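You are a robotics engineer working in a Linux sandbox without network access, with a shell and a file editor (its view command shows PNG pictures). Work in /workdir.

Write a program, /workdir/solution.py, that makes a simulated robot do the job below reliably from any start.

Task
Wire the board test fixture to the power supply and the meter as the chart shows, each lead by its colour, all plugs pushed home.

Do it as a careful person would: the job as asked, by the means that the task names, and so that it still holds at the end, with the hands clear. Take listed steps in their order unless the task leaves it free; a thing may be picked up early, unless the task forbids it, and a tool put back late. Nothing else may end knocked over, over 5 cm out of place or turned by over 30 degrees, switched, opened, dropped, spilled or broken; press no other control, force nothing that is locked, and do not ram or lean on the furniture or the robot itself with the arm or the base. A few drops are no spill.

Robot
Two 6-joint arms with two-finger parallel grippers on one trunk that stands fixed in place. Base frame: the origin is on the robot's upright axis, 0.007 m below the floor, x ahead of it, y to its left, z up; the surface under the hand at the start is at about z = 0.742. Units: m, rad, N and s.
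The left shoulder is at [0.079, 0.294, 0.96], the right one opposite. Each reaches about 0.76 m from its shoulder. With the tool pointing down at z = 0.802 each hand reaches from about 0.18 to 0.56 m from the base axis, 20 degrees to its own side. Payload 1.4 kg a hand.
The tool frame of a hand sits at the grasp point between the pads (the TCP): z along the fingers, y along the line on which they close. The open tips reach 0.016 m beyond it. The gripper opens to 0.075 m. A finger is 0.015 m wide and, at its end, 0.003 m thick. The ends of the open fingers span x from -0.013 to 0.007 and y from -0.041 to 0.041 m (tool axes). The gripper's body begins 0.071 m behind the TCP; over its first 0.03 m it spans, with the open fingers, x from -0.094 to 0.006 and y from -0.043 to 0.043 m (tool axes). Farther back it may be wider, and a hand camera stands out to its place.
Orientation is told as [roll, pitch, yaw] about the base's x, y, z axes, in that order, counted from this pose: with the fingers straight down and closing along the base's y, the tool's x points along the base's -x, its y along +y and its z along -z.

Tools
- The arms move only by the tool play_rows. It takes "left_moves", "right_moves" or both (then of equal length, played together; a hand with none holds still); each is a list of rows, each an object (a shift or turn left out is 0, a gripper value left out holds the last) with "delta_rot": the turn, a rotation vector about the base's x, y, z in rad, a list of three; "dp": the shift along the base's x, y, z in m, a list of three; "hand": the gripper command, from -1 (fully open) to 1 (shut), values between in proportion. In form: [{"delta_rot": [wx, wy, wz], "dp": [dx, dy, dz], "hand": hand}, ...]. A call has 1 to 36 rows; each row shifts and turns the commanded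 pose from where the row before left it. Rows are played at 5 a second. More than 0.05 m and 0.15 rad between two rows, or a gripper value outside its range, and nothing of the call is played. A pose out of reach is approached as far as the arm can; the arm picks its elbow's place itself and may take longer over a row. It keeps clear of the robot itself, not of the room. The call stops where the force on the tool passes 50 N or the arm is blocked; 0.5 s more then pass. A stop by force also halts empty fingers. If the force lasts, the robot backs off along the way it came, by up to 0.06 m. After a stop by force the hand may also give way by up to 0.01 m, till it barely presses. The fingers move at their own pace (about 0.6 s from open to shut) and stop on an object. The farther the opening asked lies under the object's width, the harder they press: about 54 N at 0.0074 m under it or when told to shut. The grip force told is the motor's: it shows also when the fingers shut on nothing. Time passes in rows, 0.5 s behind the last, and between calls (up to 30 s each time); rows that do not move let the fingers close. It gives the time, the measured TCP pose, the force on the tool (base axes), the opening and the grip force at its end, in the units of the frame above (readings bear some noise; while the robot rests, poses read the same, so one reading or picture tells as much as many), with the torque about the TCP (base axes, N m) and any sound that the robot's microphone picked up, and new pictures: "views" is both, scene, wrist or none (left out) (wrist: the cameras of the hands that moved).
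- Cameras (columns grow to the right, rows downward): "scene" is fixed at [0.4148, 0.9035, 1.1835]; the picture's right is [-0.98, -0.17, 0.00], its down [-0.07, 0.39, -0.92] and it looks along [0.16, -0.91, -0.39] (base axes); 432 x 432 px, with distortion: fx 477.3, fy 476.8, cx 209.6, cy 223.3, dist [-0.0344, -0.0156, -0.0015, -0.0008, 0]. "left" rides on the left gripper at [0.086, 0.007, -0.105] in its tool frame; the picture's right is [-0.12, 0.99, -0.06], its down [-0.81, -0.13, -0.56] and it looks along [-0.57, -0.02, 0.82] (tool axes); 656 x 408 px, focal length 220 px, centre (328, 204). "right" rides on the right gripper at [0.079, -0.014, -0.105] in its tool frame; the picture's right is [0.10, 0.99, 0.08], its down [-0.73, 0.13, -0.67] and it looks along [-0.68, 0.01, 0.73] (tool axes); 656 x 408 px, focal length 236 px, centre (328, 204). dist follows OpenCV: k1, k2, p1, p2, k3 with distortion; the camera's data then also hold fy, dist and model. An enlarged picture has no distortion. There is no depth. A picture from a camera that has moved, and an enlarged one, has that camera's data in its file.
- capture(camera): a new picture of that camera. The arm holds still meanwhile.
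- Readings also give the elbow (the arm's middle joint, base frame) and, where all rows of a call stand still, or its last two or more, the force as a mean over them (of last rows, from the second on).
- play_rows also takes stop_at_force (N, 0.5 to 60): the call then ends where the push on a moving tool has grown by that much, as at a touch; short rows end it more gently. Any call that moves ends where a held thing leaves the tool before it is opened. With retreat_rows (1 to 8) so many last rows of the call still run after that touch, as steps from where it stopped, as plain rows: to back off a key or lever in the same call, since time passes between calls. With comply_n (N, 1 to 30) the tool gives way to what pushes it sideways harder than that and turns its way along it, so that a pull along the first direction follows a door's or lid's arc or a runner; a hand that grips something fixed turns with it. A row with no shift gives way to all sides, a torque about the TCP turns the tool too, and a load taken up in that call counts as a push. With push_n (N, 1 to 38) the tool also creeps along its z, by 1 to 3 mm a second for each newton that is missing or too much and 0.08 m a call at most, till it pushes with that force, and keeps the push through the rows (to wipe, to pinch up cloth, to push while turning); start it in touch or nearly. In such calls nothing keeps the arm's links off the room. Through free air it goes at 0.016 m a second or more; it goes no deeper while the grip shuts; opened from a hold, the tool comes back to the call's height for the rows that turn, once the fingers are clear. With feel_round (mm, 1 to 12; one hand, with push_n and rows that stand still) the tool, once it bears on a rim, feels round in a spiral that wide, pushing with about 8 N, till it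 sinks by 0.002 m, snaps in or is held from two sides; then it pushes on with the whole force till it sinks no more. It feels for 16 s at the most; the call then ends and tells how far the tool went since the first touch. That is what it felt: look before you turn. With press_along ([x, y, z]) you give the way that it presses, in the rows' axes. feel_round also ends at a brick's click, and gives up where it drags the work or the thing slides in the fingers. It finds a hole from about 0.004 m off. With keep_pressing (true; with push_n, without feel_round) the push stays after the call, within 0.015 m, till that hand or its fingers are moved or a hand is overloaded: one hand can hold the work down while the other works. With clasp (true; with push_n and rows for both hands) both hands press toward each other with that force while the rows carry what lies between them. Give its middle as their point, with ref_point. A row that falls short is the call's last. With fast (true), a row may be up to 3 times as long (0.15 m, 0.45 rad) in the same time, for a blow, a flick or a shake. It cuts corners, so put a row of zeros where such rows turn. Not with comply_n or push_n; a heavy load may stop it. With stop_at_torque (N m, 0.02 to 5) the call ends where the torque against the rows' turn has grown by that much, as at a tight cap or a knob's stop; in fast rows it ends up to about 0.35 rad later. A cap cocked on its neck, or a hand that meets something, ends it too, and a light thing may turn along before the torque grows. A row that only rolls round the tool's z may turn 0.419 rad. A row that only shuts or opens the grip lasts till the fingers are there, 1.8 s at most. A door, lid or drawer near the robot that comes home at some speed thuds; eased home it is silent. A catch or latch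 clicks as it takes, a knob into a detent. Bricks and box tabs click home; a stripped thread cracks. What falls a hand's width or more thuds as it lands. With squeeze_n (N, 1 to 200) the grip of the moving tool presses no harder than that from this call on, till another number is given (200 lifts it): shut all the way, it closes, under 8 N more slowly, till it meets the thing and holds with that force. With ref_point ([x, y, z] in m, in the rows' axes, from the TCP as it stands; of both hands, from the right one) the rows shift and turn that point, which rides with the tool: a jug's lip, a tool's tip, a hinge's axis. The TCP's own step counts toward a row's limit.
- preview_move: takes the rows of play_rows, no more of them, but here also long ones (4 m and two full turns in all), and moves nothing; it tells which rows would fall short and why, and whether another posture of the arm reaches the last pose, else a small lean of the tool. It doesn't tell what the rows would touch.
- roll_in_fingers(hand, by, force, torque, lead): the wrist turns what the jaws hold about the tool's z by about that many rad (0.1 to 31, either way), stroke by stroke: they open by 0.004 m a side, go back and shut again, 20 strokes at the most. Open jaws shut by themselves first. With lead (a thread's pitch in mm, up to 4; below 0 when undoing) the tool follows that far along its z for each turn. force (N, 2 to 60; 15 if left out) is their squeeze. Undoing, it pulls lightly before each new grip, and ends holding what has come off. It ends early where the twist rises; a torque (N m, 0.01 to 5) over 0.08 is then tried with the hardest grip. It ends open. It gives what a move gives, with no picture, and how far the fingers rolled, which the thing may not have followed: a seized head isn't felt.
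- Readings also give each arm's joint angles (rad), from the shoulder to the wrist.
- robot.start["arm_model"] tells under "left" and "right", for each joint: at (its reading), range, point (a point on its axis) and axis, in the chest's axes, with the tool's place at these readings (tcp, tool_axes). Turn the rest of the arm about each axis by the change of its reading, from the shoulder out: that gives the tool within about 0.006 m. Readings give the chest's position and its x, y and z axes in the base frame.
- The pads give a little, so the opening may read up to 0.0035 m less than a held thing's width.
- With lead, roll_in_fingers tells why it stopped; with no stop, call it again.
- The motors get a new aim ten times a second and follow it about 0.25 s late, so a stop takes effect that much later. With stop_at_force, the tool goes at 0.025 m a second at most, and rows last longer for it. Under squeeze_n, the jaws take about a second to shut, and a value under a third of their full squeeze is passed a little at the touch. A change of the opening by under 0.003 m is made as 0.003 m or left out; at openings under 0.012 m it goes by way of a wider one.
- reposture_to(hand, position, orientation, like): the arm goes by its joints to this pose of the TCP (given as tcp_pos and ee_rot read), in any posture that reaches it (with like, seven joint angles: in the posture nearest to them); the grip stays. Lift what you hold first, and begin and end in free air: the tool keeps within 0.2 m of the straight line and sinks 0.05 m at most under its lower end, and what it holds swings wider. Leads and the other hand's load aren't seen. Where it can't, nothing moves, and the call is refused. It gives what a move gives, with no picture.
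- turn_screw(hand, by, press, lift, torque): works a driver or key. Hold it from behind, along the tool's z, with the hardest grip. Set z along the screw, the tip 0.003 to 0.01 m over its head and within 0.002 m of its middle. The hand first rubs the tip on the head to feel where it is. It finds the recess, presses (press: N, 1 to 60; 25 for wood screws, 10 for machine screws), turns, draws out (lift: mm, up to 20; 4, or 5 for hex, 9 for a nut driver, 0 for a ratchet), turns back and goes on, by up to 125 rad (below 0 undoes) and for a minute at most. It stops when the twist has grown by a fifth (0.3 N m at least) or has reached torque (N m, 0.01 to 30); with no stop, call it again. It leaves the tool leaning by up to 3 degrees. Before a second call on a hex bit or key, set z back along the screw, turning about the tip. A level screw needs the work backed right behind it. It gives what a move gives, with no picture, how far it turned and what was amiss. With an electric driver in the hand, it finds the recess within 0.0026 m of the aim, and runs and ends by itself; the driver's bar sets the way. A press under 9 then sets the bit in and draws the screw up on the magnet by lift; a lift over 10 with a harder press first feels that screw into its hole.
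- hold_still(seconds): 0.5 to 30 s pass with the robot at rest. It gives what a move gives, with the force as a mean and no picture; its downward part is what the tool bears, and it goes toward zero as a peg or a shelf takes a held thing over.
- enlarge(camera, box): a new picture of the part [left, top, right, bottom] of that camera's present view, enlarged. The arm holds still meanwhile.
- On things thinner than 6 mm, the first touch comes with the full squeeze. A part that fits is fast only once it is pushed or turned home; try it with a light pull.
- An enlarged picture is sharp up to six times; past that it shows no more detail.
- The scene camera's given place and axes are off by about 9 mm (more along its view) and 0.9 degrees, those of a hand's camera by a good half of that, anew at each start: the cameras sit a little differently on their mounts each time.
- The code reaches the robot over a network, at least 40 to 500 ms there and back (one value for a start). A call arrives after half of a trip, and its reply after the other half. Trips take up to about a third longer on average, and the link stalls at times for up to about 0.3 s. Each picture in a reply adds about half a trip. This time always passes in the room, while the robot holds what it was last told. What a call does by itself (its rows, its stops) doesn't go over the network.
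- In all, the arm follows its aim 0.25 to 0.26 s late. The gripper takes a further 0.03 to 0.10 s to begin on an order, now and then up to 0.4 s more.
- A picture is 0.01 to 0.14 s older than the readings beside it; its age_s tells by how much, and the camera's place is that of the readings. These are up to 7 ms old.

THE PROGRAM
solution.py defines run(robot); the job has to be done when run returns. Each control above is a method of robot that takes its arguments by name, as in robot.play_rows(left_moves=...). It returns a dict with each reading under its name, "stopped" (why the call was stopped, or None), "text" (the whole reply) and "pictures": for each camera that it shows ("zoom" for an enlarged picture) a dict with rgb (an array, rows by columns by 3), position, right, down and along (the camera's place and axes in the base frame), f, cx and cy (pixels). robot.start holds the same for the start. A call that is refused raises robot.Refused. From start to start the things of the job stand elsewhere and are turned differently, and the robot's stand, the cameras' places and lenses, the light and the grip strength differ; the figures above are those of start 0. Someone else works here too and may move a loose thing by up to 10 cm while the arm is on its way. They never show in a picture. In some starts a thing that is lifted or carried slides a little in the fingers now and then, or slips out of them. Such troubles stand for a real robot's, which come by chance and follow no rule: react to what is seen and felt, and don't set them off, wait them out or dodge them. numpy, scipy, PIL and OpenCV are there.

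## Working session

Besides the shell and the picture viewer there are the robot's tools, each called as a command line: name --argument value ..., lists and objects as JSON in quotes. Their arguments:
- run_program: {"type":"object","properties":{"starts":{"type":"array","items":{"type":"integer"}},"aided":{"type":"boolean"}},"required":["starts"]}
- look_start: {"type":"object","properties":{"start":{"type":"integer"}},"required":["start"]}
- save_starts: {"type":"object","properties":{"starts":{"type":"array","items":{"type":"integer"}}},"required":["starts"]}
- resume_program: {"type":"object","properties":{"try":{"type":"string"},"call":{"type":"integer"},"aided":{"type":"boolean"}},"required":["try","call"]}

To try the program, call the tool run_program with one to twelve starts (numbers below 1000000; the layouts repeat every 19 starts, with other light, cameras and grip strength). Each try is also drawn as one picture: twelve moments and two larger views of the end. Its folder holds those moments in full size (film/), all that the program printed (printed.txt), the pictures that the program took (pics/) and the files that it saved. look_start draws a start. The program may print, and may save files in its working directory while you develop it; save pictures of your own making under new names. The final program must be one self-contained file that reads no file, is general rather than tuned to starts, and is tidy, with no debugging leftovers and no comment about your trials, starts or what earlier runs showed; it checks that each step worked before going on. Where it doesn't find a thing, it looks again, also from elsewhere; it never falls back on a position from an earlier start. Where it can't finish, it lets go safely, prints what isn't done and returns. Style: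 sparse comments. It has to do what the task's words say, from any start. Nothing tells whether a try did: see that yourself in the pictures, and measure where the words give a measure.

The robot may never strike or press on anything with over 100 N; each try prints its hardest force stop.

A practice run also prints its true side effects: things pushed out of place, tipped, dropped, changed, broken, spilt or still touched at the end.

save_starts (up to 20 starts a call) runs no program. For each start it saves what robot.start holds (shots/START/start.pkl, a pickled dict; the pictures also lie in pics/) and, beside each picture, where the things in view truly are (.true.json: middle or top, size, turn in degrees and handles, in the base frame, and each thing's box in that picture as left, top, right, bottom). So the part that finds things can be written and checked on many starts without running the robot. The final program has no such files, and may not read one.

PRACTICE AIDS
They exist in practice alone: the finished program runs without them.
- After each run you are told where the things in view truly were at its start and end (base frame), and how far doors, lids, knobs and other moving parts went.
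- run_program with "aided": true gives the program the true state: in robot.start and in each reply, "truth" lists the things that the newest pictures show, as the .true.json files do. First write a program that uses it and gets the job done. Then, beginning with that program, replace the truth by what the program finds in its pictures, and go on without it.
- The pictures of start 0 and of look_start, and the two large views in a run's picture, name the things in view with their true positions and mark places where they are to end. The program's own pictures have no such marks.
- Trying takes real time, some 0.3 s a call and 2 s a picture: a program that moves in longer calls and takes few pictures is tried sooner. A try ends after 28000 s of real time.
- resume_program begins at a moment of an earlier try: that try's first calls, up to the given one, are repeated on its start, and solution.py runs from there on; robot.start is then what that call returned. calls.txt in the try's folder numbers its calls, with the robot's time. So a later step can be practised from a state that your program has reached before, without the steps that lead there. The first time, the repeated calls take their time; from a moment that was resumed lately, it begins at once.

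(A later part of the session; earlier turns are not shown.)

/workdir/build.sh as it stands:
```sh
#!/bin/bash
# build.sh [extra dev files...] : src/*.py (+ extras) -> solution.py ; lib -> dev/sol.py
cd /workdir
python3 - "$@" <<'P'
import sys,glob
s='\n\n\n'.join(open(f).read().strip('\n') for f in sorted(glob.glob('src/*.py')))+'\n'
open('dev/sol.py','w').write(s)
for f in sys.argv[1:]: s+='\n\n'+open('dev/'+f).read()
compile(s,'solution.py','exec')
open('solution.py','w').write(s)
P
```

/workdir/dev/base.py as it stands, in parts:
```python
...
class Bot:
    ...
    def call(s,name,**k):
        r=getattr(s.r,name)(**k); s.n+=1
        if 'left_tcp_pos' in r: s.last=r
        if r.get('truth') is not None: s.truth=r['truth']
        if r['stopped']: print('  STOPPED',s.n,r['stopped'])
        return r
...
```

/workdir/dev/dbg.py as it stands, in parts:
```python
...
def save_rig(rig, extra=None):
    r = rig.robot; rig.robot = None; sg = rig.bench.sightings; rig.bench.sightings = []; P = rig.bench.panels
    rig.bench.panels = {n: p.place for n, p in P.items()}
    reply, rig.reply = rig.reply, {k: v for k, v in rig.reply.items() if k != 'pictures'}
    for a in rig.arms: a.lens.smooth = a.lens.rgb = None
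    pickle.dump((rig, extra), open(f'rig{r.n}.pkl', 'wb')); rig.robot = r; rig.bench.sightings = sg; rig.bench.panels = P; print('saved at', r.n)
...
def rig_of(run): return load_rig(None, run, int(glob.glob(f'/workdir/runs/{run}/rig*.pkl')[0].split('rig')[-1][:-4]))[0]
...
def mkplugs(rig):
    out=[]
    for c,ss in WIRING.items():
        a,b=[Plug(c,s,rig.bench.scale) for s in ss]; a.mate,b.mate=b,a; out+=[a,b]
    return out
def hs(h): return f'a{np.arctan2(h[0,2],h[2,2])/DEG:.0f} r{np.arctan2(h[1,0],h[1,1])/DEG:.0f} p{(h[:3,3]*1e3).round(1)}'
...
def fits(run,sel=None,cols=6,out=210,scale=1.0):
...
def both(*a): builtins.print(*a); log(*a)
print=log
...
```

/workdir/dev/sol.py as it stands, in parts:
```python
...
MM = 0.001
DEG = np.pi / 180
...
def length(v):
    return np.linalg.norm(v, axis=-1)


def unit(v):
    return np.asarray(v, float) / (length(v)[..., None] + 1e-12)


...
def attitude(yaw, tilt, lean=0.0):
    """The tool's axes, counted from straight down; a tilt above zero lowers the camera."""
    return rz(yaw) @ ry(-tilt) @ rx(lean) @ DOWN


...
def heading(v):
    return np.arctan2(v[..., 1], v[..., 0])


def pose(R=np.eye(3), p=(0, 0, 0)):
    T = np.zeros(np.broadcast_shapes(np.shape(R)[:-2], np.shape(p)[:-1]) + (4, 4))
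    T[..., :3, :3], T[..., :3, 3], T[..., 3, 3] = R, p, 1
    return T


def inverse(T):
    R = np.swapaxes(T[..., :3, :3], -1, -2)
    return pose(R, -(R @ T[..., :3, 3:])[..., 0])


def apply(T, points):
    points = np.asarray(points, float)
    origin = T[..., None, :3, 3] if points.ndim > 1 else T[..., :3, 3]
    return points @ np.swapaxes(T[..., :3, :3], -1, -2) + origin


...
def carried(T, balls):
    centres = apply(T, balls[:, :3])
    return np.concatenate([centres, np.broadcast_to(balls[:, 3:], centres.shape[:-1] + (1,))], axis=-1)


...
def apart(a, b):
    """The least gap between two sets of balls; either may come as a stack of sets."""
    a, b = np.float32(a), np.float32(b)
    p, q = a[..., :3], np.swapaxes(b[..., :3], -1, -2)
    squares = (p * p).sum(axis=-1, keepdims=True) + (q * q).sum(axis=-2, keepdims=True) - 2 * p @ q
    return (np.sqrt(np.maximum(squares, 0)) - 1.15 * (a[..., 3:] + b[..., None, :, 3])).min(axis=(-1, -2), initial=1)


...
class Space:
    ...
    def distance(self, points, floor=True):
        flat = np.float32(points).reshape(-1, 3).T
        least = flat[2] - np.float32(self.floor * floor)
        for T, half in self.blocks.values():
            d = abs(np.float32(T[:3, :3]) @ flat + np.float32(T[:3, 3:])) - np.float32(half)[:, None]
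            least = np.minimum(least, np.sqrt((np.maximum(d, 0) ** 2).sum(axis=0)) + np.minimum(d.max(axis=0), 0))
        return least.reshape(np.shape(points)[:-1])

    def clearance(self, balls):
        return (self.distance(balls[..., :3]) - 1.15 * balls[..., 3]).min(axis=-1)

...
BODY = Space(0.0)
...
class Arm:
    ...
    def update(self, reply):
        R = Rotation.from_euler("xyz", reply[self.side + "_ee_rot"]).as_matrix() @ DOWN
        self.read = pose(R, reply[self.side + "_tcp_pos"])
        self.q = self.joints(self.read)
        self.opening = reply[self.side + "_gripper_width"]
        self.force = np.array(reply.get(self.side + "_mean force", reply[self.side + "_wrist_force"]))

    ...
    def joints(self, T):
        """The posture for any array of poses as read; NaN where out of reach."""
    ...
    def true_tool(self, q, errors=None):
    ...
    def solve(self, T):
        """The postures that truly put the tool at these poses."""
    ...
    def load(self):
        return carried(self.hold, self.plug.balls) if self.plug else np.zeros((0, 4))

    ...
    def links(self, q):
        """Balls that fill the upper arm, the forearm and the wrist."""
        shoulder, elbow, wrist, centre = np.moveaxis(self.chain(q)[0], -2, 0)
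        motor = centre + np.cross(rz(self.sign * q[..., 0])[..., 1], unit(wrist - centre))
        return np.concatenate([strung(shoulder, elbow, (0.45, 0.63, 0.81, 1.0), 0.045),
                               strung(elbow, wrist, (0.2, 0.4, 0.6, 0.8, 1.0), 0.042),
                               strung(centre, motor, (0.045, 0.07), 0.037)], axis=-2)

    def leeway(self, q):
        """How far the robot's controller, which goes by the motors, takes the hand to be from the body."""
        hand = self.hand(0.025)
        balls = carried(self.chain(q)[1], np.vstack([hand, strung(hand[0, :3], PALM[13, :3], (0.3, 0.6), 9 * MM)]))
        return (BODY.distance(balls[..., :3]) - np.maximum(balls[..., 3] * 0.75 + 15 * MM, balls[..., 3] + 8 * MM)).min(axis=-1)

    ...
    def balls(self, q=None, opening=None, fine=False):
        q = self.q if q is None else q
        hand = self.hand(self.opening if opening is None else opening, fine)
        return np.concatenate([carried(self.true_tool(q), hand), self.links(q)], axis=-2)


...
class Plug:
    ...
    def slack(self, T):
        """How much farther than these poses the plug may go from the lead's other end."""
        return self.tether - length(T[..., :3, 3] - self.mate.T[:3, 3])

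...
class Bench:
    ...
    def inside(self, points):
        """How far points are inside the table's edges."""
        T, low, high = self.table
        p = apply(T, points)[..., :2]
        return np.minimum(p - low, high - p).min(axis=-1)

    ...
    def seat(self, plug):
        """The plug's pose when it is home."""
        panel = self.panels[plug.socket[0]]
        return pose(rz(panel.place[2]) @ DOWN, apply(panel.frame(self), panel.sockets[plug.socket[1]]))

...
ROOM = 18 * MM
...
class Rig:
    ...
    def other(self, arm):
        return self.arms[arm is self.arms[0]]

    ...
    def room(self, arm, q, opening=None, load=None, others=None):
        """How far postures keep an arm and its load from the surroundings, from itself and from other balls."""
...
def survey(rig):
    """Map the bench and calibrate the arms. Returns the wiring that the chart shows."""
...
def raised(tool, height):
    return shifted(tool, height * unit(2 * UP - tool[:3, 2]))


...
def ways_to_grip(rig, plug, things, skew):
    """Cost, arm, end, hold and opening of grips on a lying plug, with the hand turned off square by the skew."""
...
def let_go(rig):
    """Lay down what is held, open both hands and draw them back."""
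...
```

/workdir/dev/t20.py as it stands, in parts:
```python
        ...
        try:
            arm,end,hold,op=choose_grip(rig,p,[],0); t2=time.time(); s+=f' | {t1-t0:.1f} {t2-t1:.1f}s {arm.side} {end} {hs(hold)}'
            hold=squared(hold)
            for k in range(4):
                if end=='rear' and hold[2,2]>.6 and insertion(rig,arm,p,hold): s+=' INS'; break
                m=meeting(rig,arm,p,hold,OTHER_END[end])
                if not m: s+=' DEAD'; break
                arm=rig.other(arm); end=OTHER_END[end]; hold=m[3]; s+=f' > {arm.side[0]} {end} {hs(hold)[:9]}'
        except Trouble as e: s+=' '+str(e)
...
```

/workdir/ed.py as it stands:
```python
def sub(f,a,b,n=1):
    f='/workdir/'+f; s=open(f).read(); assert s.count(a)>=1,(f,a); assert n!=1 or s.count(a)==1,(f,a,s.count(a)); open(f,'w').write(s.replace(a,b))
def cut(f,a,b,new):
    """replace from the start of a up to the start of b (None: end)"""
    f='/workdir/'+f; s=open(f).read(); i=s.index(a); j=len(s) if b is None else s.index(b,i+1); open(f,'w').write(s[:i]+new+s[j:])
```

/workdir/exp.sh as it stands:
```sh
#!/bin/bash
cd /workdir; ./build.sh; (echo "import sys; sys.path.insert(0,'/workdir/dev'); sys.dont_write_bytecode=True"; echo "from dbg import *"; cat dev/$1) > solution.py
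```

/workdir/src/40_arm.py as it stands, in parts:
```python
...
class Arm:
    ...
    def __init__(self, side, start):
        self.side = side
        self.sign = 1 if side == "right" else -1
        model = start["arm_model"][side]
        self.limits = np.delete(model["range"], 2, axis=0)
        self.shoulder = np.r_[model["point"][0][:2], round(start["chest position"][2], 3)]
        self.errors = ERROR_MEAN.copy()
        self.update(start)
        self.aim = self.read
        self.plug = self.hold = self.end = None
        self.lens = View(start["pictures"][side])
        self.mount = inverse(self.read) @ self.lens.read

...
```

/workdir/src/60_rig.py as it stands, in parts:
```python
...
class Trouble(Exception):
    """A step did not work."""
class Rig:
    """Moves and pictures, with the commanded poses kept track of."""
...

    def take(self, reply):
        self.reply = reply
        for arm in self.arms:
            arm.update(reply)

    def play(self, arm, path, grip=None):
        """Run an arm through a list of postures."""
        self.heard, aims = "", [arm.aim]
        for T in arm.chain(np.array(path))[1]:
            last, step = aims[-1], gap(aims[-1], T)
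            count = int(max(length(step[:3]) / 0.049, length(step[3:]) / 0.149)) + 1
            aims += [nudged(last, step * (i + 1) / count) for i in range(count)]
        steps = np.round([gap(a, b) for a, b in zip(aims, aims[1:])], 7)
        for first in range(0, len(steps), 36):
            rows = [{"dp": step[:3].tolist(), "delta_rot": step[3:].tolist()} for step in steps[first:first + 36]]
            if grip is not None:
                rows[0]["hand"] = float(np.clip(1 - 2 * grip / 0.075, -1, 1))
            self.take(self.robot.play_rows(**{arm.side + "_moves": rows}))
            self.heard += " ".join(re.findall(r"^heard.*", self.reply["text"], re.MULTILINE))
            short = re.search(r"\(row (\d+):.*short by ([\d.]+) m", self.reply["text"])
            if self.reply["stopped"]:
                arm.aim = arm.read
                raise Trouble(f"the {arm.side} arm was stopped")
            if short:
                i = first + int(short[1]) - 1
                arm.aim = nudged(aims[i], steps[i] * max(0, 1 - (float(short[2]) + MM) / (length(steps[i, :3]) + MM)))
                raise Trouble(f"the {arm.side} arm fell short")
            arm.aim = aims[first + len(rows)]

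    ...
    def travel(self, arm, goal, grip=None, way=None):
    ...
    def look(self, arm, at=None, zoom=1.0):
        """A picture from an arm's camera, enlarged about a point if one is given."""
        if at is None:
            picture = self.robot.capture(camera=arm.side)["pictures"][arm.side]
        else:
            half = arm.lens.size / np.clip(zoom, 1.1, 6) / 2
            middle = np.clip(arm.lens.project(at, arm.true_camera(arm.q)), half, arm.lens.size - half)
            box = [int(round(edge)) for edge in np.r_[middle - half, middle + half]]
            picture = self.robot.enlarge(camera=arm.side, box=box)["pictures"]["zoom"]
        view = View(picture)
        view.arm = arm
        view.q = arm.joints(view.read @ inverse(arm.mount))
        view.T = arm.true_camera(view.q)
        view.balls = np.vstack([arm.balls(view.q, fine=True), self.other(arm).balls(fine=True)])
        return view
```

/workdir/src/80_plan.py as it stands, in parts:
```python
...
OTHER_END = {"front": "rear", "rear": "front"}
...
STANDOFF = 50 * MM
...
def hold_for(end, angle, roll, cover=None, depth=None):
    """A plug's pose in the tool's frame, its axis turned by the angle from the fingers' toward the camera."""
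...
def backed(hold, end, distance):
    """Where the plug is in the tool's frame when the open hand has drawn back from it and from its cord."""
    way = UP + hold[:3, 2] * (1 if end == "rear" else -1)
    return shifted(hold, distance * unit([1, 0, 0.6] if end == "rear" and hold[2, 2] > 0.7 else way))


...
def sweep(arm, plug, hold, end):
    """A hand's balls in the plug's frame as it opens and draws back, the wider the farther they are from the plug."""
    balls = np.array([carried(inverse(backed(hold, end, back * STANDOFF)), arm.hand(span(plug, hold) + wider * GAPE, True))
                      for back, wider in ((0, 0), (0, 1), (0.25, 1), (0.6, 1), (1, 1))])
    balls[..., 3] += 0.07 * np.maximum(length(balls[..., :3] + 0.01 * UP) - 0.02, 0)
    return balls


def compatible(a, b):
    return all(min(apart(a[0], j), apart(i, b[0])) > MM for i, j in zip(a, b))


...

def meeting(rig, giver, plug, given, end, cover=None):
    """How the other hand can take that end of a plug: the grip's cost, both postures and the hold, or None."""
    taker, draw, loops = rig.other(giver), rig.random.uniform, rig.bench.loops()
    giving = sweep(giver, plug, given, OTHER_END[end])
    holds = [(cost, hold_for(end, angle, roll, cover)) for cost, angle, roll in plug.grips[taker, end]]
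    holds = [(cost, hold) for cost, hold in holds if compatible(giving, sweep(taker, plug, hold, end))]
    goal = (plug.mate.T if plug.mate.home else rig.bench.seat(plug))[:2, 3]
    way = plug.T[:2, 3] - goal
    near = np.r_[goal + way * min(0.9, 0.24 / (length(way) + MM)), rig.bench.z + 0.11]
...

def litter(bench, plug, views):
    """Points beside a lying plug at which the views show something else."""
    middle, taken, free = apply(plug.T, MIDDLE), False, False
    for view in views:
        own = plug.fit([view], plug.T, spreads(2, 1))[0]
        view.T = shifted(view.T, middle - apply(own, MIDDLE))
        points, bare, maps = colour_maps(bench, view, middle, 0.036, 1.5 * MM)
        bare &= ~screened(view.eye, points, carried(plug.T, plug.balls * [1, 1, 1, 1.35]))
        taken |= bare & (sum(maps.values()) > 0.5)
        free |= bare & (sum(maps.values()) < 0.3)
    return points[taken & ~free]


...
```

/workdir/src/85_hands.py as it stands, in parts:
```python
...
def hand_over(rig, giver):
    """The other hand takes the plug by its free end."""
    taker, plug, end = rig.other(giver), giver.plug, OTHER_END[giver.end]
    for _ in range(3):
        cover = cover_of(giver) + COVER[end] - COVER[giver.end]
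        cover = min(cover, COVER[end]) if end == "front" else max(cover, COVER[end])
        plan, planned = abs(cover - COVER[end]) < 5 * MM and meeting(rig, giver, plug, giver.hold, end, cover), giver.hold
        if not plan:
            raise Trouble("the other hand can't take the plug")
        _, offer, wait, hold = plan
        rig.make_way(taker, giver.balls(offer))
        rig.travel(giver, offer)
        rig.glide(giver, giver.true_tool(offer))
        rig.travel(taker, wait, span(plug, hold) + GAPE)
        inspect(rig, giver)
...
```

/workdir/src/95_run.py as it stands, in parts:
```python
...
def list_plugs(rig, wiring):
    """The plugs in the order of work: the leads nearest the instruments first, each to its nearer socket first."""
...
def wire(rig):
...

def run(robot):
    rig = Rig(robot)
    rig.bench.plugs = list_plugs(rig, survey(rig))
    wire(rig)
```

```bash
cd /workdir && python3 - <<'E'
from ed import *
cut('src/80_plan.py','def meeting(','def litter(','''def meeting(rig, giver, plug, given, end, cover=None, rounds=3):
    """How the other hand can take that end of a plug: the grip's cost, both postures and the hold, or None."""
    taker, random, loops = rig.other(giver), rig.random, rig.bench.loops()
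    giving = sweep(giver, plug, given, OTHER_END[end])
    grips = [(cost, hold, backed(hold, end, STANDOFF)) for cost, angle, roll in plug.grips[taker, end]
             for hold in [hold_for(end, angle, roll, cover)] if compatible(giving, sweep(taker, plug, hold, end))]
    if not grips:
        return None
    grip_costs, holds, waits = map(np.array, zip(*grips))
    goal = (plug.mate.T if plug.mate.standing else rig.bench.seat(plug))[:2, 3]
    way = plug.T[:2, 3] - goal
    near = np.r_[goal + way * min(0.9, 0.24 / (length(way) + MM)), rig.bench.z + 0.11]

    def rough_costs(poses, kinds):
        places, q, tools = poses[:, :3, 3], giver.joints(poses @ inverse(given)), poses @ inverse(holds)[kinds]
        ease = np.array([giver.ease(q), taker.ease(taker.joints(tools))])
        from_above = unit(apply(tools, taker.mount[:3, 3]) - places)[:, 2]
        return (8 * length(places - near) + 0.15 * length(np.nan_to_num(q) - giver.q) + 0.4 * np.maximum(-poses[:, 2, 2], 0)
                + 2.5 * grip_costs[kinds] - 0.4 * from_above + (0.1 / np.clip(ease, 0.05, 0.6) - 10 * np.minimum(ease, 0)).sum(axis=0))

    def postures(poses, kinds):
        return (giver.solve(poses @ inverse(np.array([[given], [backed(given, OTHER_END[end], STANDOFF)]]))),
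                taker.solve(poses @ inverse(np.array([holds[kinds], waits[kinds]]))))

    def lack_of_room(poses, kinds):
        (a, b), places = postures(poses, kinds), poses[:, :3, 3]
        spare = [plug.slack(poses), rig.bench.inside(places) - 0.07, rig.space.distance(places) - 0.05,
                 apart(carried(poses, plug.balls), loops) - 0.01]
        for arm, q, others in ((giver, a, taker.links(np.nan_to_num(b[0]))), (taker, b, giver.links(np.nan_to_num(a[0])))):
            spare += [*0.1 * (arm.ease(q) - 0.14), *rig.room(arm, np.nan_to_num(q), 0.03, others=others) - ROOM,
                      *apart(arm.balls(np.nan_to_num(q)), loops)]
        return np.maximum(np.negative(spare), 0).sum(axis=0)

    count, draw = 3000 * rounds, random.uniform
    places = np.c_[near[:2] + random.normal(0, 0.11, (count, 2)), rig.bench.z + draw(0.07, 0.28, count)]
    R = attitude(heading(places - giver.shoulder) + draw(-2.4, 2.4, count), draw(-1.4, 1.7, count), draw(-1.4, 1.4, count))
    poses = pose(R @ given[:3, :3], places)
    poses = np.repeat(poses[(giver.ease(giver.joints(poses @ inverse(given))) > 0.1) & (plug.slack(poses) > 0)], 6, axis=0)
    kinds, best = random.integers(len(grips), size=len(poses)), []
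    for i in range(rounds if len(poses) else 0):
        costs = rough_costs(poses, kinds)
        chosen = np.argsort(costs + random.normal(0, 0.5, len(costs)))[:80]
        lack = lack_of_room(poses[chosen], kinds[chosen])
        best += zip(costs[chosen] + 40 * lack + (0.5 + 100 * (i == rounds - 1)) * (lack > 0), lack, poses[chosen], kinds[chosen])
        best.sort(key=lambda option: option[0])
        poses, kinds = (np.repeat(column, 80, axis=0) for column in list(zip(*best[:12]))[2:])
        twists = Rotation.from_rotvec(random.normal(0, 0.18, (len(poses), 3))).as_matrix()
        poses = pose(twists @ poses[:, :3, :3], poses[:, :3, 3] + random.normal(0, 0.02, (len(poses), 3)))
        kinds = np.where(random.random(len(kinds)) < 0.6, kinds, random.integers(len(grips), size=len(kinds)))
    for _, lack, T, kind in best:
        if not lack:
            a, b = postures(T[None], [kind])
            return grip_costs[kind] + 2 * length(T[:3, 3] - near), a[0, 0], b[1, 0], holds[kind]
    return None


''')
sub('src/80_plan.py',"(0.5 + 100 * (i == rounds - 1)) * (lack > 0)","0.5 * (lack > 0)")
sub('src/85_hands.py',"meeting(rig, giver, plug, giver.hold, end, cover), giver.hold","meeting(rig, giver, plug, giver.hold, end, cover, 9), giver.hold")
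sub('dev/t20.py',"m=meeting(rig,arm,p,hold,OTHER_END[end])","m=meeting(rig,arm,p,hold,OTHER_END[end],None,9)")
sub('dev/t20.py',"arm=rig.other(arm); end","at=(arm.true_tool(m[1])@hold)[:3,3]; arm=rig.other(arm); end")
sub('dev/t20.py',"{hs(hold)[:9]}'","{hs(hold).split()[0]} {np.int32((at-[0,0,b.z])*100)}'")
sub('dev/t20.py',"{hs(hold)}'\n","{hs(hold).split()[0]} {np.int32(p.T[:2,3]*100)}'\n")
E
./build.sh; cd dev && time timeout 550 python3 t20.py 020_start19 021_start21 020_start29 | sed 's/np.float64//g'
```

```text
020_start19 [array([ 0.59,  0.21, -1.51]), array([ 0.54,  0.02, -1.64]), array([ 0.53, -0.15, -1.78])] ['yoke', 'trunk', ('shoulder', -0.3), ('shoulder', 0.3), 'supply', ('supply', 'fitting')]
  r>sPLUS   lr:20,0.08 rr:0,9.00 lf:0,9.00 rf:20,0.84 | 1.2 0.7s left rear a85 [45 42] > r front a135 [45 34 10] > l rear a14 [44 34 13] INS
  r>fPLUS   lr:20,0.09 rr:8,1.20 lf:24,1.77 rf:24,0.73 | 2.3 0.5s left rear a85 [47 45] > r front a-105 [48 31 10] > l rear a14 [48 31 12] INS
  b>sMINUS  lr:20,0.08 rr:0,9.00 lf:0,9.00 rf:24,0.69 | 1.3 0.6s left rear a95 [45 29] > r front a-105 [46 27 10] > l rear a14 [47 29 11] INS
  b>fMINUS  lr:16,0.20 rr:12,0.71 lf:24,1.25 rf:24,0.81 | 2.3 0.7s left front a105 [43 33] > r rear a22 [44 27 11] INS
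  w>sUSB    lr:18,0.10 rr:0,9.00 lf:0,9.00 rf:24,0.65 | 1.3 0.7s right front a105 [ 51 -28] > l rear a14 [52 -7 10] INS
  w>fCHARGE lr:12,0.33 rr:12,0.48 lf:24,1.12 rf:24,0.94 | 2.2 0.7s right front a105 [ 49 -28] > l rear a22 [ 50 -23  11] INS
  y>mVOLTS  lr:8,1.20 rr:20,0.19 lf:24,0.98 rf:24,1.90 | 2.2 0.5s right rear a75 [ 49 -44] > l front a-135 [ 42 -31   9] > r rear a14 [ 48 -18  17] INS
  y>fPROBE  lr:12,0.51 rr:20,0.21 lf:24,0.87 rf:24,1.13 | 2.2 0.5s right rear a65 [ 48 -42] > l front a135 [ 47 -27  10] > r rear a14 [ 46 -15  14] INS
020_start29 [array([ 0.32,  0.2 , -1.58]), array([ 0.34,  0.01, -1.66]), array([ 0.3 , -0.16, -1.49])] ['yoke', 'trunk', ('shoulder', -0.3), ('shoulder', 0.3), 'supply', ('supply', 'fitting')]
  r>sPLUS   lr:20,0.13 rr:8,1.09 lf:20,1.73 rf:8,0.96 | 2.3 0.5s left rear a75 [20 40] > r front a180 [25 35 13] > l rear a14 [30 32 22] INS
  r>fPLUS   lr:20,0.14 rr:20,0.17 lf:22,0.75 rf:16,0.79 no hand can get at the plug
  b>sMINUS  lr:20,0.13 rr:12,0.52 lf:24,1.07 rf:24,0.75 | 2.4 0.6s left front a105 [34 31] > r rear a22 [34 29 10] INS
  b>fMINUS  lr:20,0.14 rr:20,0.17 lf:22,0.74 rf:18,0.75 | 2.6 0.5s left rear a85 [28 36] > r front a135 [29 27 11] > l rear a6 [27 27 15] INS
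  w>sUSB    lr:6,0.16 rr:8,0.28 lf:22,0.91 rf:24,0.73 | 2.0 0.5s right front a95 [ 29 -30] > l rear a6 [28 -8 11] INS
  w>fCHARGE lr:10,0.30 rr:10,0.27 lf:20,0.91 rf:22,0.89 | 2.0 0.6s right front a95 [ 30 -26] > l rear a6 [ 31 -21  12] INS
  y>mVOLTS  lr:4,1.34 rr:12,0.27 lf:8,1.19 rf:14,2.11 | 2.1 0.7s right rear a95 [ 28 -40] > l front a135 [ 30 -30   9] > r rear a6 [ 32 -19  14] INS
  y>fPROBE  lr:20,0.15 rr:20,0.16 lf:14,0.91 rf:20,0.84 | 2.5 0.7s right rear a85 [ 29 -35] > l front a-105 [ 29 -28  11] > r rear a14 [ 37 -19  15] INS
021_start21 [array([ 0.42,  0.12, -1.54]), array([ 0.38, -0.07, -1.48]), array([ 0.34, -0.26, -1.76])] ['yoke', 'trunk', ('shoulder', -0.3), ('shoulder', 0.3), 'supply', ('supply', 'fitting')]
  r>sPLUS   lr:20,0.10 rr:12,0.53 lf:24,1.10 rf:22,0.75 | 2.5 0.6s left rear a95 [31 21] > r front a135 [32 20 10] > l rear a14 [31 18 12] INS
  r>fPLUS   lr:20,0.14 rr:20,0.14 lf:24,0.71 rf:20,0.81 | 2.7 0.5s left rear a85 [25 27] > r front a135 [27 21 10] > l rear a14 [27 20 12] INS
  b>sMINUS  lr:20,0.11 rr:20,0.27 lf:24,0.86 rf:24,0.77 | 2.7 0.5s right front a-75 [26 13] > l rear a14 [27 12 10] INS
  b>fMINUS  lr:20,0.14 rr:20,0.13 lf:24,0.70 rf:22,0.78 | 2.7 0.6s right front a-75 [26 20] > l rear a14 [30 16 12] INS
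  w>sUSB    lr:14,0.13 rr:14,0.14 lf:24,0.74 rf:24,0.72 | 2.3 0.7s right front a105 [ 48 -28] > l rear a14 [ 44 -15  10] INS
  w>fCHARGE lr:14,0.16 rr:14,0.13 lf:24,0.73 rf:24,0.73 | 2.3 0.7s right front a105 [ 47 -23] > l rear a14 [ 45 -21  10] INS
  y>mVOLTS  lr:8,0.84 rr:20,0.14 lf:20,1.05 rf:24,1.54 | 2.3 0.7s right front a105 [ 32 -46] > l rear a30 [ 31 -37  12] INS
  y>fPROBE  lr:16,0.36 rr:20,0.12 lf:24,0.81 rf:24,0.98 | 2.5 0.7s right front a105 [ 36 -45] > l rear a22 [ 36 -36  12] INS
real	1m17.086s
user	1m16.928s
sys	0m0.281s
```

```bash
cd /workdir/dev && cat > t21.py <<'E'
from dbg import *
R=pickle.load(open('/tmp/fits.pkl','rb'))
for n in ('020_start29','021_start36'):
    rig=rig_of(n); b=rig.bench; rig.space.blocks.update(BODY.blocks); b.plugs=mkplugs(rig); p=b.plugs[0]
    for t in [t for nn,pl,t,_,_ in R if nn==n and pl.colour=='red']:
        p.T=t; print(n,t[:3,3],t[:3,2],t[2,:3],b.inside(t[:3,3]),b.z)
        O=[o for sk in (0,20,-20,40,-40) for o in ways_to_grip(rig,p,np.zeros((0,3)),sk*DEG)]; O.sort(key=lambda o:o[0]); print(len(O)); k=0; rows=[]
        for c,arm,end,hold,op in O:
            tool=t@inverse(hold); q=arm.solve(np.array([raised(tool,h) for h in (.004,.04)]))
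            if arm.ease(q).min()>.06: rows.append((round(c,2),arm.side,end,hs(hold),round(arm.ease(q).min(),2),rig.fits(arm,q[0],op),round(1e3*arm.leeway(q[0])),round(1e3*rig.space.clearance(arm.balls(q[0],op))),round(1e3*rig.room(arm,q[1],op))))
        for r in rows[:3]+[r for r in rows if r[5]][:5]: print('  ',*r)
E
python3 t21.py
```

```text
020_start29 [0.2087 0.4032 0.7304] [-0.8388 -0.5439  0.024 ] [-0.9997  0.0044  0.024 ] 0.03596114344649329 0.7260441163190082
886
   0.15 left front a95 r180 p[-5.   0.  11.5] 0.37 False -26 -13 -9
   0.15 left rear a95 r180 p[20.   0.   9.3] 0.47 False -24 -14 15
   0.16 left front a85 r180 p[-9.1  0.  10.2] 0.53 False -16 3 10
   0.83 left front a65 r-168 p[-24.6  -0.2   1.8] 0.72 True 10 1 19
   0.91 left rear a75 r-180 p[18.5 -6.8 16.7] 0.81 True 5 2 26
   0.91 left front a65 r-168 p[-24.3  -0.1   1.3] 0.72 True 10 1 19
   0.97 left rear a75 r-168 p[19.1 -0.4 18.9] 0.8 True 12 1 14
   1.05 left rear a75 r-168 p[19.3 -0.3 18.4] 0.8 True 12 1 14
020_start29 [0.2072 0.4855 0.7303] [-0.7901 -0.613   0.0044] [-0.9999  0.0147  0.0044] 0.027755518773390664 0.7260441163190082
962
   0.16 left front a95 r180 p[-5.   0.  11.5] 0.6 False -24 -35 -18
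   0.16 left rear a95 r180 p[20.   0.   9.3] 0.7 False -24 -52 -26
   0.16 left front a85 r180 p[-9.1 -0.  10.2] 0.76 False -8 -49 -31
021_start36 [0.1702 0.4501 0.7302] [-0.8538 -0.5206  0.0012] [-0.999   0.0457  0.0012] -0.0822353033211205 0.7276168836227545
868
   0.16 left front a95 r180 p[-5.  -0.  11.5] 0.42 False -30 -15 -5
   0.16 left rear a95 r180 p[20.  -0.   9.3] 0.52 False -21 -15 15
   0.16 left front a85 r180 p[-9.1 -0.  10.2] 0.57 False -22 0 -1
   1.6 left rear a73 r179 p[ 15.  -12.8  16.4] 0.73 True 13 0 18
   1.68 left rear a68 r-167 p[17.2 -7.  21.1] 0.7 True 13 0 23
   1.69 left rear a63 r179 p[ 14.1 -12.8  19.6] 0.72 True 21 0 23
   1.78 left rear a68 r-167 p[17.4 -7.  20.6] 0.71 True 13 0 23
   1.8 left rear a73 r179 p[ 15.  -12.8  16.4] 0.73 True 13 0 18
021_start36 [0.2407 0.5254 0.7338] [-0.6351  0.7724  0.0073] [-0.9995 -0.0323  0.0073] -0.011949196081604524 0.7276168836227545
1592
   0.16 left front a-95 r-0 p[-3.1  0.  10.7] 0.83 False 54 -55 -27
   0.16 left rear a-95 r-0 p[-32.    0.    8.2] 0.78 False 49 -44 -27
   0.16 left rear a95 r180 p[20.   0.   9.3] 0.39 False 51 -5 16
   0.16 left rear a85 r180 p[19.8  0.  12.7] 0.51 True 53 4 27
   0.2 left rear a75 r180 p[19.7  0.  17. ] 0.63 True 57 4 29
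   0.3 left front a65 r180 p[-24.2   0.    1.1] 0.56 True 52 -1 4
   0.3 left rear a65 r180 p[18.6  0.  21. ] 0.74 True 63 4 27
   0.36 left rear a85 r180 p[19.8  0.  12.7] 0.51 True 53 4 27
```

```bash
cd /workdir && python3 - <<'E'
from ed import *
cut('src/95_run.py','def run(robot):',None,'''def park(rig):
    with contextlib.suppress(Trouble):
        let_go(rig)
    for arm in rig.arms * 2:
        with contextlib.suppress(Trouble):
            if length(arm.q - arm.rest) > 0.2:
                rig.travel(arm, arm.rest)


def run(robot):
    rig = Rig(robot)
    try:
        rig.bench.plugs = list_plugs(rig, survey(rig))
        wire(rig)
    except Trouble as trouble:
        print(f"Stopped: {trouble}")
    park(rig)
    undone = [str(plug) for plug in rig.bench.plugs if not plug.home] if rig.bench.plugs else ["all leads"]
    print("Not done: " + "; ".join(undone) if undone else "All plugs are home.")
''')
sub('src/40_arm.py','        self.aim = self.read\n','        self.aim, self.rest = self.read, self.q\n')
cut('src/60_rig.py','    def take(self, reply):','    def play(','''    def call(self, control, **arguments):
        try:
            return getattr(self.robot, control)(**arguments)
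        except self.robot.Refused as refusal:
            raise Trouble(f"{control} was refused: {refusal}") from None

''')
sub('src/60_rig.py','''            self.take(self.robot.play_rows(**{arm.side + "_moves": rows}))
''','''            self.reply = self.call("play_rows", **{arm.side + "_moves": rows})
            for each in self.arms:
                each.update(self.reply)
''')
sub('src/60_rig.py','self.robot.capture(camera=arm.side)','self.call("capture", camera=arm.side)')
sub('src/60_rig.py','self.robot.enlarge(camera=arm.side, box=box)','self.call("enlarge", camera=arm.side, box=box)')
E
cat > dev/full.py <<'E'
LIMIT=4
class Enough(Exception): pass
def run(robot):
    t0=time.time(); r=Spy(robot); rig=Rig(r); count=[0]
    def pr(*a):
        both('  !',r.n,*a); count[0]+=1
        if count[0]>=LIMIT: raise Enough()
    sol.print=pr
    try:
        rig.bench.plugs=list_plugs(rig,survey(rig)); wire(rig); park(rig)
    except Enough: pass
    except Exception: both(traceback.format_exc()[-700:])
    both('HOME',sum(p.home for p in rig.bench.plugs),'real',round(time.time()-t0)); save_rig(rig)
E
./exp.sh full.py
```

```text
(no output)
```

run_program --starts '[20,41]'

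```text
start 20: the program ran to its end; ended at 497 s after 213 calls; force stops 1, the hardest at 50 N; side effects: tr white lead a is still touched; picture: runs/028_start20/film.png
truly, at the start (base frame, m): red test lead middle [0.644, 0.334, 0.733]; red plug middle [0.5, 0.315, 0.735], turned 112.0 degrees; red plug middle [0.542, 0.32, 0.734], turned 116.0 degrees; black test lead middle [0.507, 0.239, 0.731]; black plug middle [0.376, 0.256, 0.734], turned 73.0 degrees; black plug middle [0.389, 0.298, 0.734], turned 73.0 degrees; white test lead middle [0.392, -0.302, 0.731]; white plug middle [0.28, -0.309, 0.733], turned 111.0 degrees; white plug middle [0.265, -0.267, 0.732], turned 111.0 degrees; yellow test lead middle [0.412, -0.424, 0.731]; yellow plug middle [0.267, -0.43, 0.734], turned 62.0 degrees; yellow plug middle [0.317, -0.33, 0.734], turned 69.0 degrees; bench meter middle [0.412, -0.238, 0.751], turned -100.0 degrees; bench power supply middle [0.39, 0.12, 0.755], turned -88.0 degrees; board test fixture middle [0.349, -0.057, 0.746], turned -96.0 degrees; wiring chart middle [0.652, -0.097, 0.86], turned -88.0 degrees
truly, at the end (base frame, m): red test lead middle [0.644, 0.334, 0.733]; red plug middle [0.5, 0.315, 0.735], turned 112.0 degrees; black test lead middle [0.507, 0.239, 0.731]; black plug middle [0.389, 0.298, 0.734], turned 73.0 degrees; white test lead middle [0.294, -0.204, 0.782]; white plug middle [0.224, -0.29, 0.838], turned 43.0 degrees; yellow test lead middle [0.412, -0.424, 0.731]; yellow plug middle [0.267, -0.43, 0.734], turned 62.0 degrees; yellow plug middle [0.317, -0.33, 0.734], turned 69.0 degrees; bench meter middle [0.412, -0.238, 0.751], turned -100.0 degrees; board test fixture middle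 [0.349, -0.057, 0.746], turned -96.0 degrees; bench power supply middle [0.39, 0.12, 0.755], turned -88.0 degrees
@48 t128 w>fCHARGE
  ! 66 white lead to fixture CHARGE: the right arm was stopped
@66 t183 w>fCHARGE
  ! 87 white lead to fixture CHARGE: the fingers did not close on the plug
@87 t227 w>fCHARGE
  ! 129 white lead to fixture CHARGE: the right arm fell short
@129 t324 w>fCHARGE
@185 t442 w>sUSB
  ! 213 white lead to supply USB: the left arm fell short
HOME 1 real 833

start 41: the program ran to its end; ended at 1438 s after 621 calls; force stops 0; side effects: the hand isn't clear of tr yellow lead a; tr black lead b was dropped, not set down; picture: runs/028_start41/film.png
truly, at the start (base frame, m): red test lead middle [0.5, 0.349, 0.743]; red plug middle [0.377, 0.301, 0.746], turned 69.0 degrees; red plug middle [0.393, 0.342, 0.746], turned 69.0 degrees; black test lead middle [0.686, 0.318, 0.743]; black plug middle [0.527, 0.28, 0.746], turned 86.0 degrees; black plug middle [0.6, 0.338, 0.746], turned 113.0 degrees; white test lead middle [0.464, -0.246, 0.765]; white plug middle [0.371, -0.329, 0.745], turned 119.0 degrees; white plug middle [0.351, -0.29, 0.744], turned 119.0 degrees; yellow test lead middle [0.568, -0.317, 0.743]; yellow plug middle [0.499, -0.437, 0.746], turned 158.0 degrees; yellow plug middle [0.443, -0.361, 0.746], turned 127.0 degrees; bench power supply middle [0.543, 0.182, 0.767], turned -88.0 degrees; bench meter middle [0.537, -0.18, 0.763], turned -83.0 degrees; board test fixture middle [0.513, -0.011, 0.759], turned -97.0 degrees
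truly, at the end (base frame, m): red test lead middle [0.563, 0.127, 0.823]; red plug middle [0.492, 0.052, 0.782], turned -150.0 degrees; red plug middle [0.516, 0.204, 0.801], turned -26.0 degrees; black test lead middle [0.573, 0.073, 0.789]; black plug middle [0.501, 0.167, 0.801], turned -38.0 degrees; white test lead middle [0.468, 0.034, 0.794]; white plug middle [0.486, 0.13, 0.804], turned 159.0 degrees; white plug middle [0.482, -0.027, 0.786], turned 172.0 degrees; yellow test lead middle [0.568, -0.317, 0.743]; yellow plug middle [0.499, -0.437, 0.746], turned 158.0 degrees; yellow plug middle [0.443, -0.361, 0.746], turned 127.0 degrees; bench meter middle [0.537, -0.18, 0.763], turned -83.0 degrees; bench power supply middle [0.543, 0.15, 0.767], turned -112.0 degrees; board test fixture middle [0.513, -0.011, 0.759], turned -97.0 degrees
@48 t127 w>fCHARGE
@108 t267 w>fCHARGE
@170 t402 w>sUSB
@225 t524 b>sMINUS
@293 t670 b>fMINUS
@356 t805 b>fMINUS
  ! 398 black lead to fixture MINUS: could not find the plug
@398 t915 b>fMINUS
  ! 430 black lead to fixture MINUS: could not find the plug
@430 t996 b>fMINUS
  ! 458 black lead to fixture MINUS: no hand can get at the plug
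@458 t1053 r>sPLUS
@533 t1235 r>sPLUS
@559 t1290 r>fPLUS
@612 t1406 y>mVOLTS
  ! 621 yellow lead to meter VOLTS: the plug is no longer where it was
HOME 5 real 3025
```

```bash
cd /workdir && grep -v "saved at" runs/028_start20/log.txt | cut -c1-260 | head -150
```

```text
@48 t128 w>fCHARGE
  0 best white d [ 0.8 -1.2 -1.7] [0.6 0.9 1.4] q [0.94 0.9  0.8 ]
  1 best white d [ 0.2 -0.8  0. ] [-0.1  0.2  0.5] q [0.9  0.91 0.78]
  2 best white d [-0.2 -2.2 -0.1] [0.3 0.1 0.8] q [0.94 0.76 0.8 ]
  3 best white d [-0.5 -0.6 -0.2] [0.1 0.3 3.4] q [0.94 0.76 0.82]
  4 best white d [ 0.3 -1.3 -1. ] [ 0.7 -0.4 -0.4] q [0.91 0.63 0.64]
  5 best white d [ 0.1 -0.1  0.3] [ 0.2  0.4 -0.5] q [0.89 0.69 0.68]
   # 66 ['stopped in row 1 (right hand): the force on the tool passed its limit at 50 N (the readings are from after the stop); the commanded pose is now the measured one']
  ! 66 white lead to fixture CHARGE: the right arm was stopped
@66 t183 w>fCHARGE
  6 best white d [-2.  -1.6 -3. ] [ 3.  -3.1 -2.4] q [0.94 0.9  0.88]
  7 best white d [ 1.  -0.4 -0.8] [-0.5  3.5 -0.5] q [0.87 0.76 0.68]
  8 best white d [-2.   4.   4.9] [-6.9 -0.5 -3.1] q [0.94 0.9  0.88]
  9 best white d [-0.  -0.7 -0.4] [-0.1  0.  -0.2] q [0.89 0.79 0.69]
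  10 best white d [0.2 0.5 4.1] [-1.6  1.3 -2.4] q [0.61 0.01 0.29]
  11 best white d [ 1.1 -0.1 -5.5] [-0.1 -3.3 -2.2] q [0.95 0.9  0.89]
  12 best white d [-2.2 -1.1  0.1] [0.2 4.9 2. ] q [0.92 0.91 0.8 ]
  13 best white d [ 0.4 -0.9 -1.7] [ 0.9  0.5 -0.2] q [0.88 0.72 0.73]
  14 best white d [ 0.3 -0.7  0.3] [-0.3 -0.3 -0.5] q [0.88 0.63 0.59]
    grip 6.4
  ! 87 white lead to fixture CHARGE: the fingers did not close on the plug
@87 t227 w>fCHARGE
  15 best white d [ 0.4  0.7 -0.5] [-3.5 -1.7 -1.1] q [0.94 0.9  0.87]
  16 best white d [-1.  -0.2  0.3] [0.1 2.4 0.4] q [0.94 0.92 0.77]
  17 best white d [-0.2 -1.5 -0.6] [ 0.4  0.1 -0. ] q [0.93 0.73 0.72]
  18 best white d [ 0.2 -0.1 -0.3] [-0.  -0.7  0.2] q [0.88 0.66 0.81]
    grip 10.9
  19 best white d [-1.2 -0.1 -1.7] [-2.5  2.9 -0.2] q [0.76 0.64 0.78]
 @102 right front a88 r-0 p[-9.2 -0.1 13. ] w 0.0109 cover 6.1
  20 best white d [-1.1 -0.4 -0.6] [-2.  -4.9 -0.4] q [0.74 0.47 0.62]
  21 best white d [1.1 1.6 0.3] [0.6 3.6 1.5] q [0.86 0.39 0.85]
  22 best white d [-0.5  0.8  1.2] [-0.4  1.1 -0.6] q [0.9  0.89 0.85]
    take 10.9
  23 best white d [-5.9 -0.1  4.2] [-0.8  8.   0.1] q [0.58 0.58 0.45]
  24 best white d [ 6.3 -0.7  0.2] [2.  0.3 0.2] q [0.75 0.45 0.75]
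  25 best white d [2.  0.1 4. ] [0.  1.4 0.2] q [0.8  0.44 0.7 ]
 @115 left rear a103 r-180 p[21.4  0.5 12.9] w 0.0109 cover 14.0
  26 best white d [ 1.7  0.1 -1. ] [1.4 3.5 0.3] q [0.69 0.3  0.35]
  27 best white d [-0.5 -0.2  0.2] [-0.1  1.2  0. ] q [0.02 0.01 0.01]
  28 best white d [-5.8 -1.   2.6] [-0.8 -3.9  0.2] q [0.85 0.04 0.  ]
  29 best white d [-0.2 -1.   0.1] [ 0.1 -0.2  0.2] q [0.85 0.05 0.  ]
  30 best white d [ 0.6  0.1 -0.8] [-0.4  3.   0. ] q [0.39 0.07 0.  ]
  31 best white d [ 0.8  0.3 -1.8] [-0.4  4.   0.1] q [0.43 0.07 0.  ]
  32 best white d [ 0.3  0.3 -0.9] [-0.1  1.1  0.1] q [0.46 0.04 0.  ]
    take 0.0
   # 129 ['right hand out of reach, approached as far as the arm can: row 5 (row 5: the arm would meet the other arm; short by 0.011 m and 0.017 rad)']
  ! 129 white lead to fixture CHARGE: the right arm fell short
@129 t324 w>fCHARGE
   # 130 ['right hand out of reach, approached as far as the arm can: row 1 (row 1: the arm would meet the other arm; short by 0.005 m and 0.017 rad)']
  33 best white d [0.4 2.1 0.2] [-2.8  1.4 -0.9] q [0.95 0.83 0.91]
  34 best white d [ 1.3 -1.  -1. ] [-0.5 -2.8 -0.8] q [0.56 0.54 0.46]
  35 best white d [ 0.7 -0.1 -0.3] [-0.  -0.2 -0.7] q [0.54 0.62 0.44]
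  36 best white d [-0.  -0.1  0.2] [-0.  -0.4  0.1] q [0.54 0.58 0.45]
  37 best white d [-0.4 -1.   2.9] [-0.9 -0.2 -0.1] q [0.91 0.78 0.62]
  38 best white d [ 0.5 -0.9 -0. ] [0.1 0.2 0.7] q [0.93 0.83 0.54]
  39 best white d [-1.5 -0.9 -0. ] [ 0.2  0.2 -0.2] q [0.71 0.54 0.51]
  40 best white d [1.1 0.4 1. ] [-1.1  1.2 -0.8] q [0.65 0.23 0.7 ]
    grip 6.2
  41 best white d [-0.3 -1.6 -2.2] [ 3.8 -0.2 -0. ] q [0.56 0.   0.73]
  42 best white d [-0.2 -3.3 -1.4] [-1.1 -0.8  0.2] q [0.42 0.   0.49]
  43 best white d [0.1 1.7 0.9] [ 0.3 -0.3  0.1] q [0.41 0.   0.53]
 @153 right front a109 r90 p[ 1.6 -0.3 10.9] w 0.0062 cover 12.2
  44 best white d [-0.1  0.3 -0.3] [-1.1  0.1  0. ] q [0.84 0.   0.81]
  45 best white d [ 1.3  1.2 -4.6] [ 0.8  0.3 -1.7] q [0.84 0.73 0.02]
  46 best white d [ 0.   0.3 -0.7] [-1.7 -0.4  0.8] q [0.8  0.42 0.61]
    take 6.4
  47 best white d [ 0.2 -0.5 -1. ] [-4.1 -0.6 -0.1] q [0.79 0.34 0.62]
 @166 left rear a2 r90 p[ 2.8  0.2 31.6] w 0.0064 cover 15.5
  48 best white d [-0.5  1.6 -3.2] [-0.   0.  -0.3] q [0.87 0.51 0.75]
    socket [-1.7  0. ] right 3.0
    socket [-1.3  0.4] left 4.5
  49 best white d [ 0.3 -0.3  0.4] [ 3.2 -0.9 -2.3] q [0.58 0.07 0.56]
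    socket [-2.1  0.1] left 5.1
  50 best white d [ 0.1  0.1 -0. ] [0.  0.1 0.3] q [0.75 0.08 0.76]
    hover [ 0.1 -0.1 -1.3] [ 0.0001 -0.      0.0013]
    7 [ 0.4 -0.4  2.1] [-1.2  3.4  4.5]
    12 [1.2 0.  4.5] [ 0.8 -1.2 12. ]
   # 182 ['heard: snap']
    17 [ 1.3 -0.1  8.1] [-1.8  2.9 14.1]
@185 t442 w>sUSB
  51 best white d [ 1.3 -0.4 -3.6] [ 1.   0.8 -0. ] q [0.94 0.9  0.93]
  52 best white d [-1.1 -0.9  0.9] [-0.1  0.  -0.5] q [0.91 0.89 0.85]
  53 best white d [-0.   0.3 -0.2] [ 0.  -0.   0.2] q [0.93 0.88 0.93]
  54 best white d [0.  0.1 0.5] [-1.8 -0.1  0.2] q [0.95 0.88 0.93]
    grip 13.7
  55 best white d [-0.4 -0.8  6. ] [-0.3  3.4  0.3] q [0.65 0.16 0.35]
  56 best white d [-7.1 -1.   3.7] [ 1.2  1.3 -0.8] q [0.7  0.55 0.41]
  57 best white d [-2.1  0.  -2. ] [-0.3  1.1  0.1] q [0.79 0.25 0.48]
 @202 right rear a98 r-1 p[25.7 -1.  19.9] w 0.0137 cover 17.9
  58 best white d [-3.2 -0.2  0.9] [ 1.2 -6.1 -0.5] q [0.87 0.34 0.81]
  59 best white d [ 0.1  0.2 -0.5] [ 0.1  1.  -0.5] q [0.83 0.37 0.76]
  60 best white d [ 1.4 -0.4 -0.7] [-2.5 -1.1  2.1] q [0.38 0.   0.  ]
  61 best white d [ 3.4 -0.1  3.9] [ -1.6 -11.    3.3] q [0.9  0.3  0.79]
  62 best white d [ 0.4  0.1 -5.1] [-0.1  0.4  0.4] q [0.91 0.29 0.79]
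   # 213 ["left hand out of reach, approached as far as the arm can: row 19 (row 19: the arm would meet the robot's body; short by 0.005 m and 0.017 rad)"]
  ! 213 white lead to supply USB: the left arm fell short
HOME 1 real 833
```

```bash
cd /workdir; sed -n '60,68p' runs/028_start20/calls.txt | cut -c1-300; cd dev && python3 -c "
from dbg import *
fits('028_start20',[3,4,5,12,13,14,17,18,19,20,21,22,25,26,27,29,32,43,44,45,46,47,53,54,57,58,59,62],6,200)"
```

```text
60 172.6 s enlarge
61 175.9 s play_rows
62 176.1 s enlarge
63 178.5 s play_rows
64 180.3 s play_rows
65 181.9 s play_rows
66 182.9 s play_rows
67 184.3 s play_rows
68 187.2 s play_rows
```

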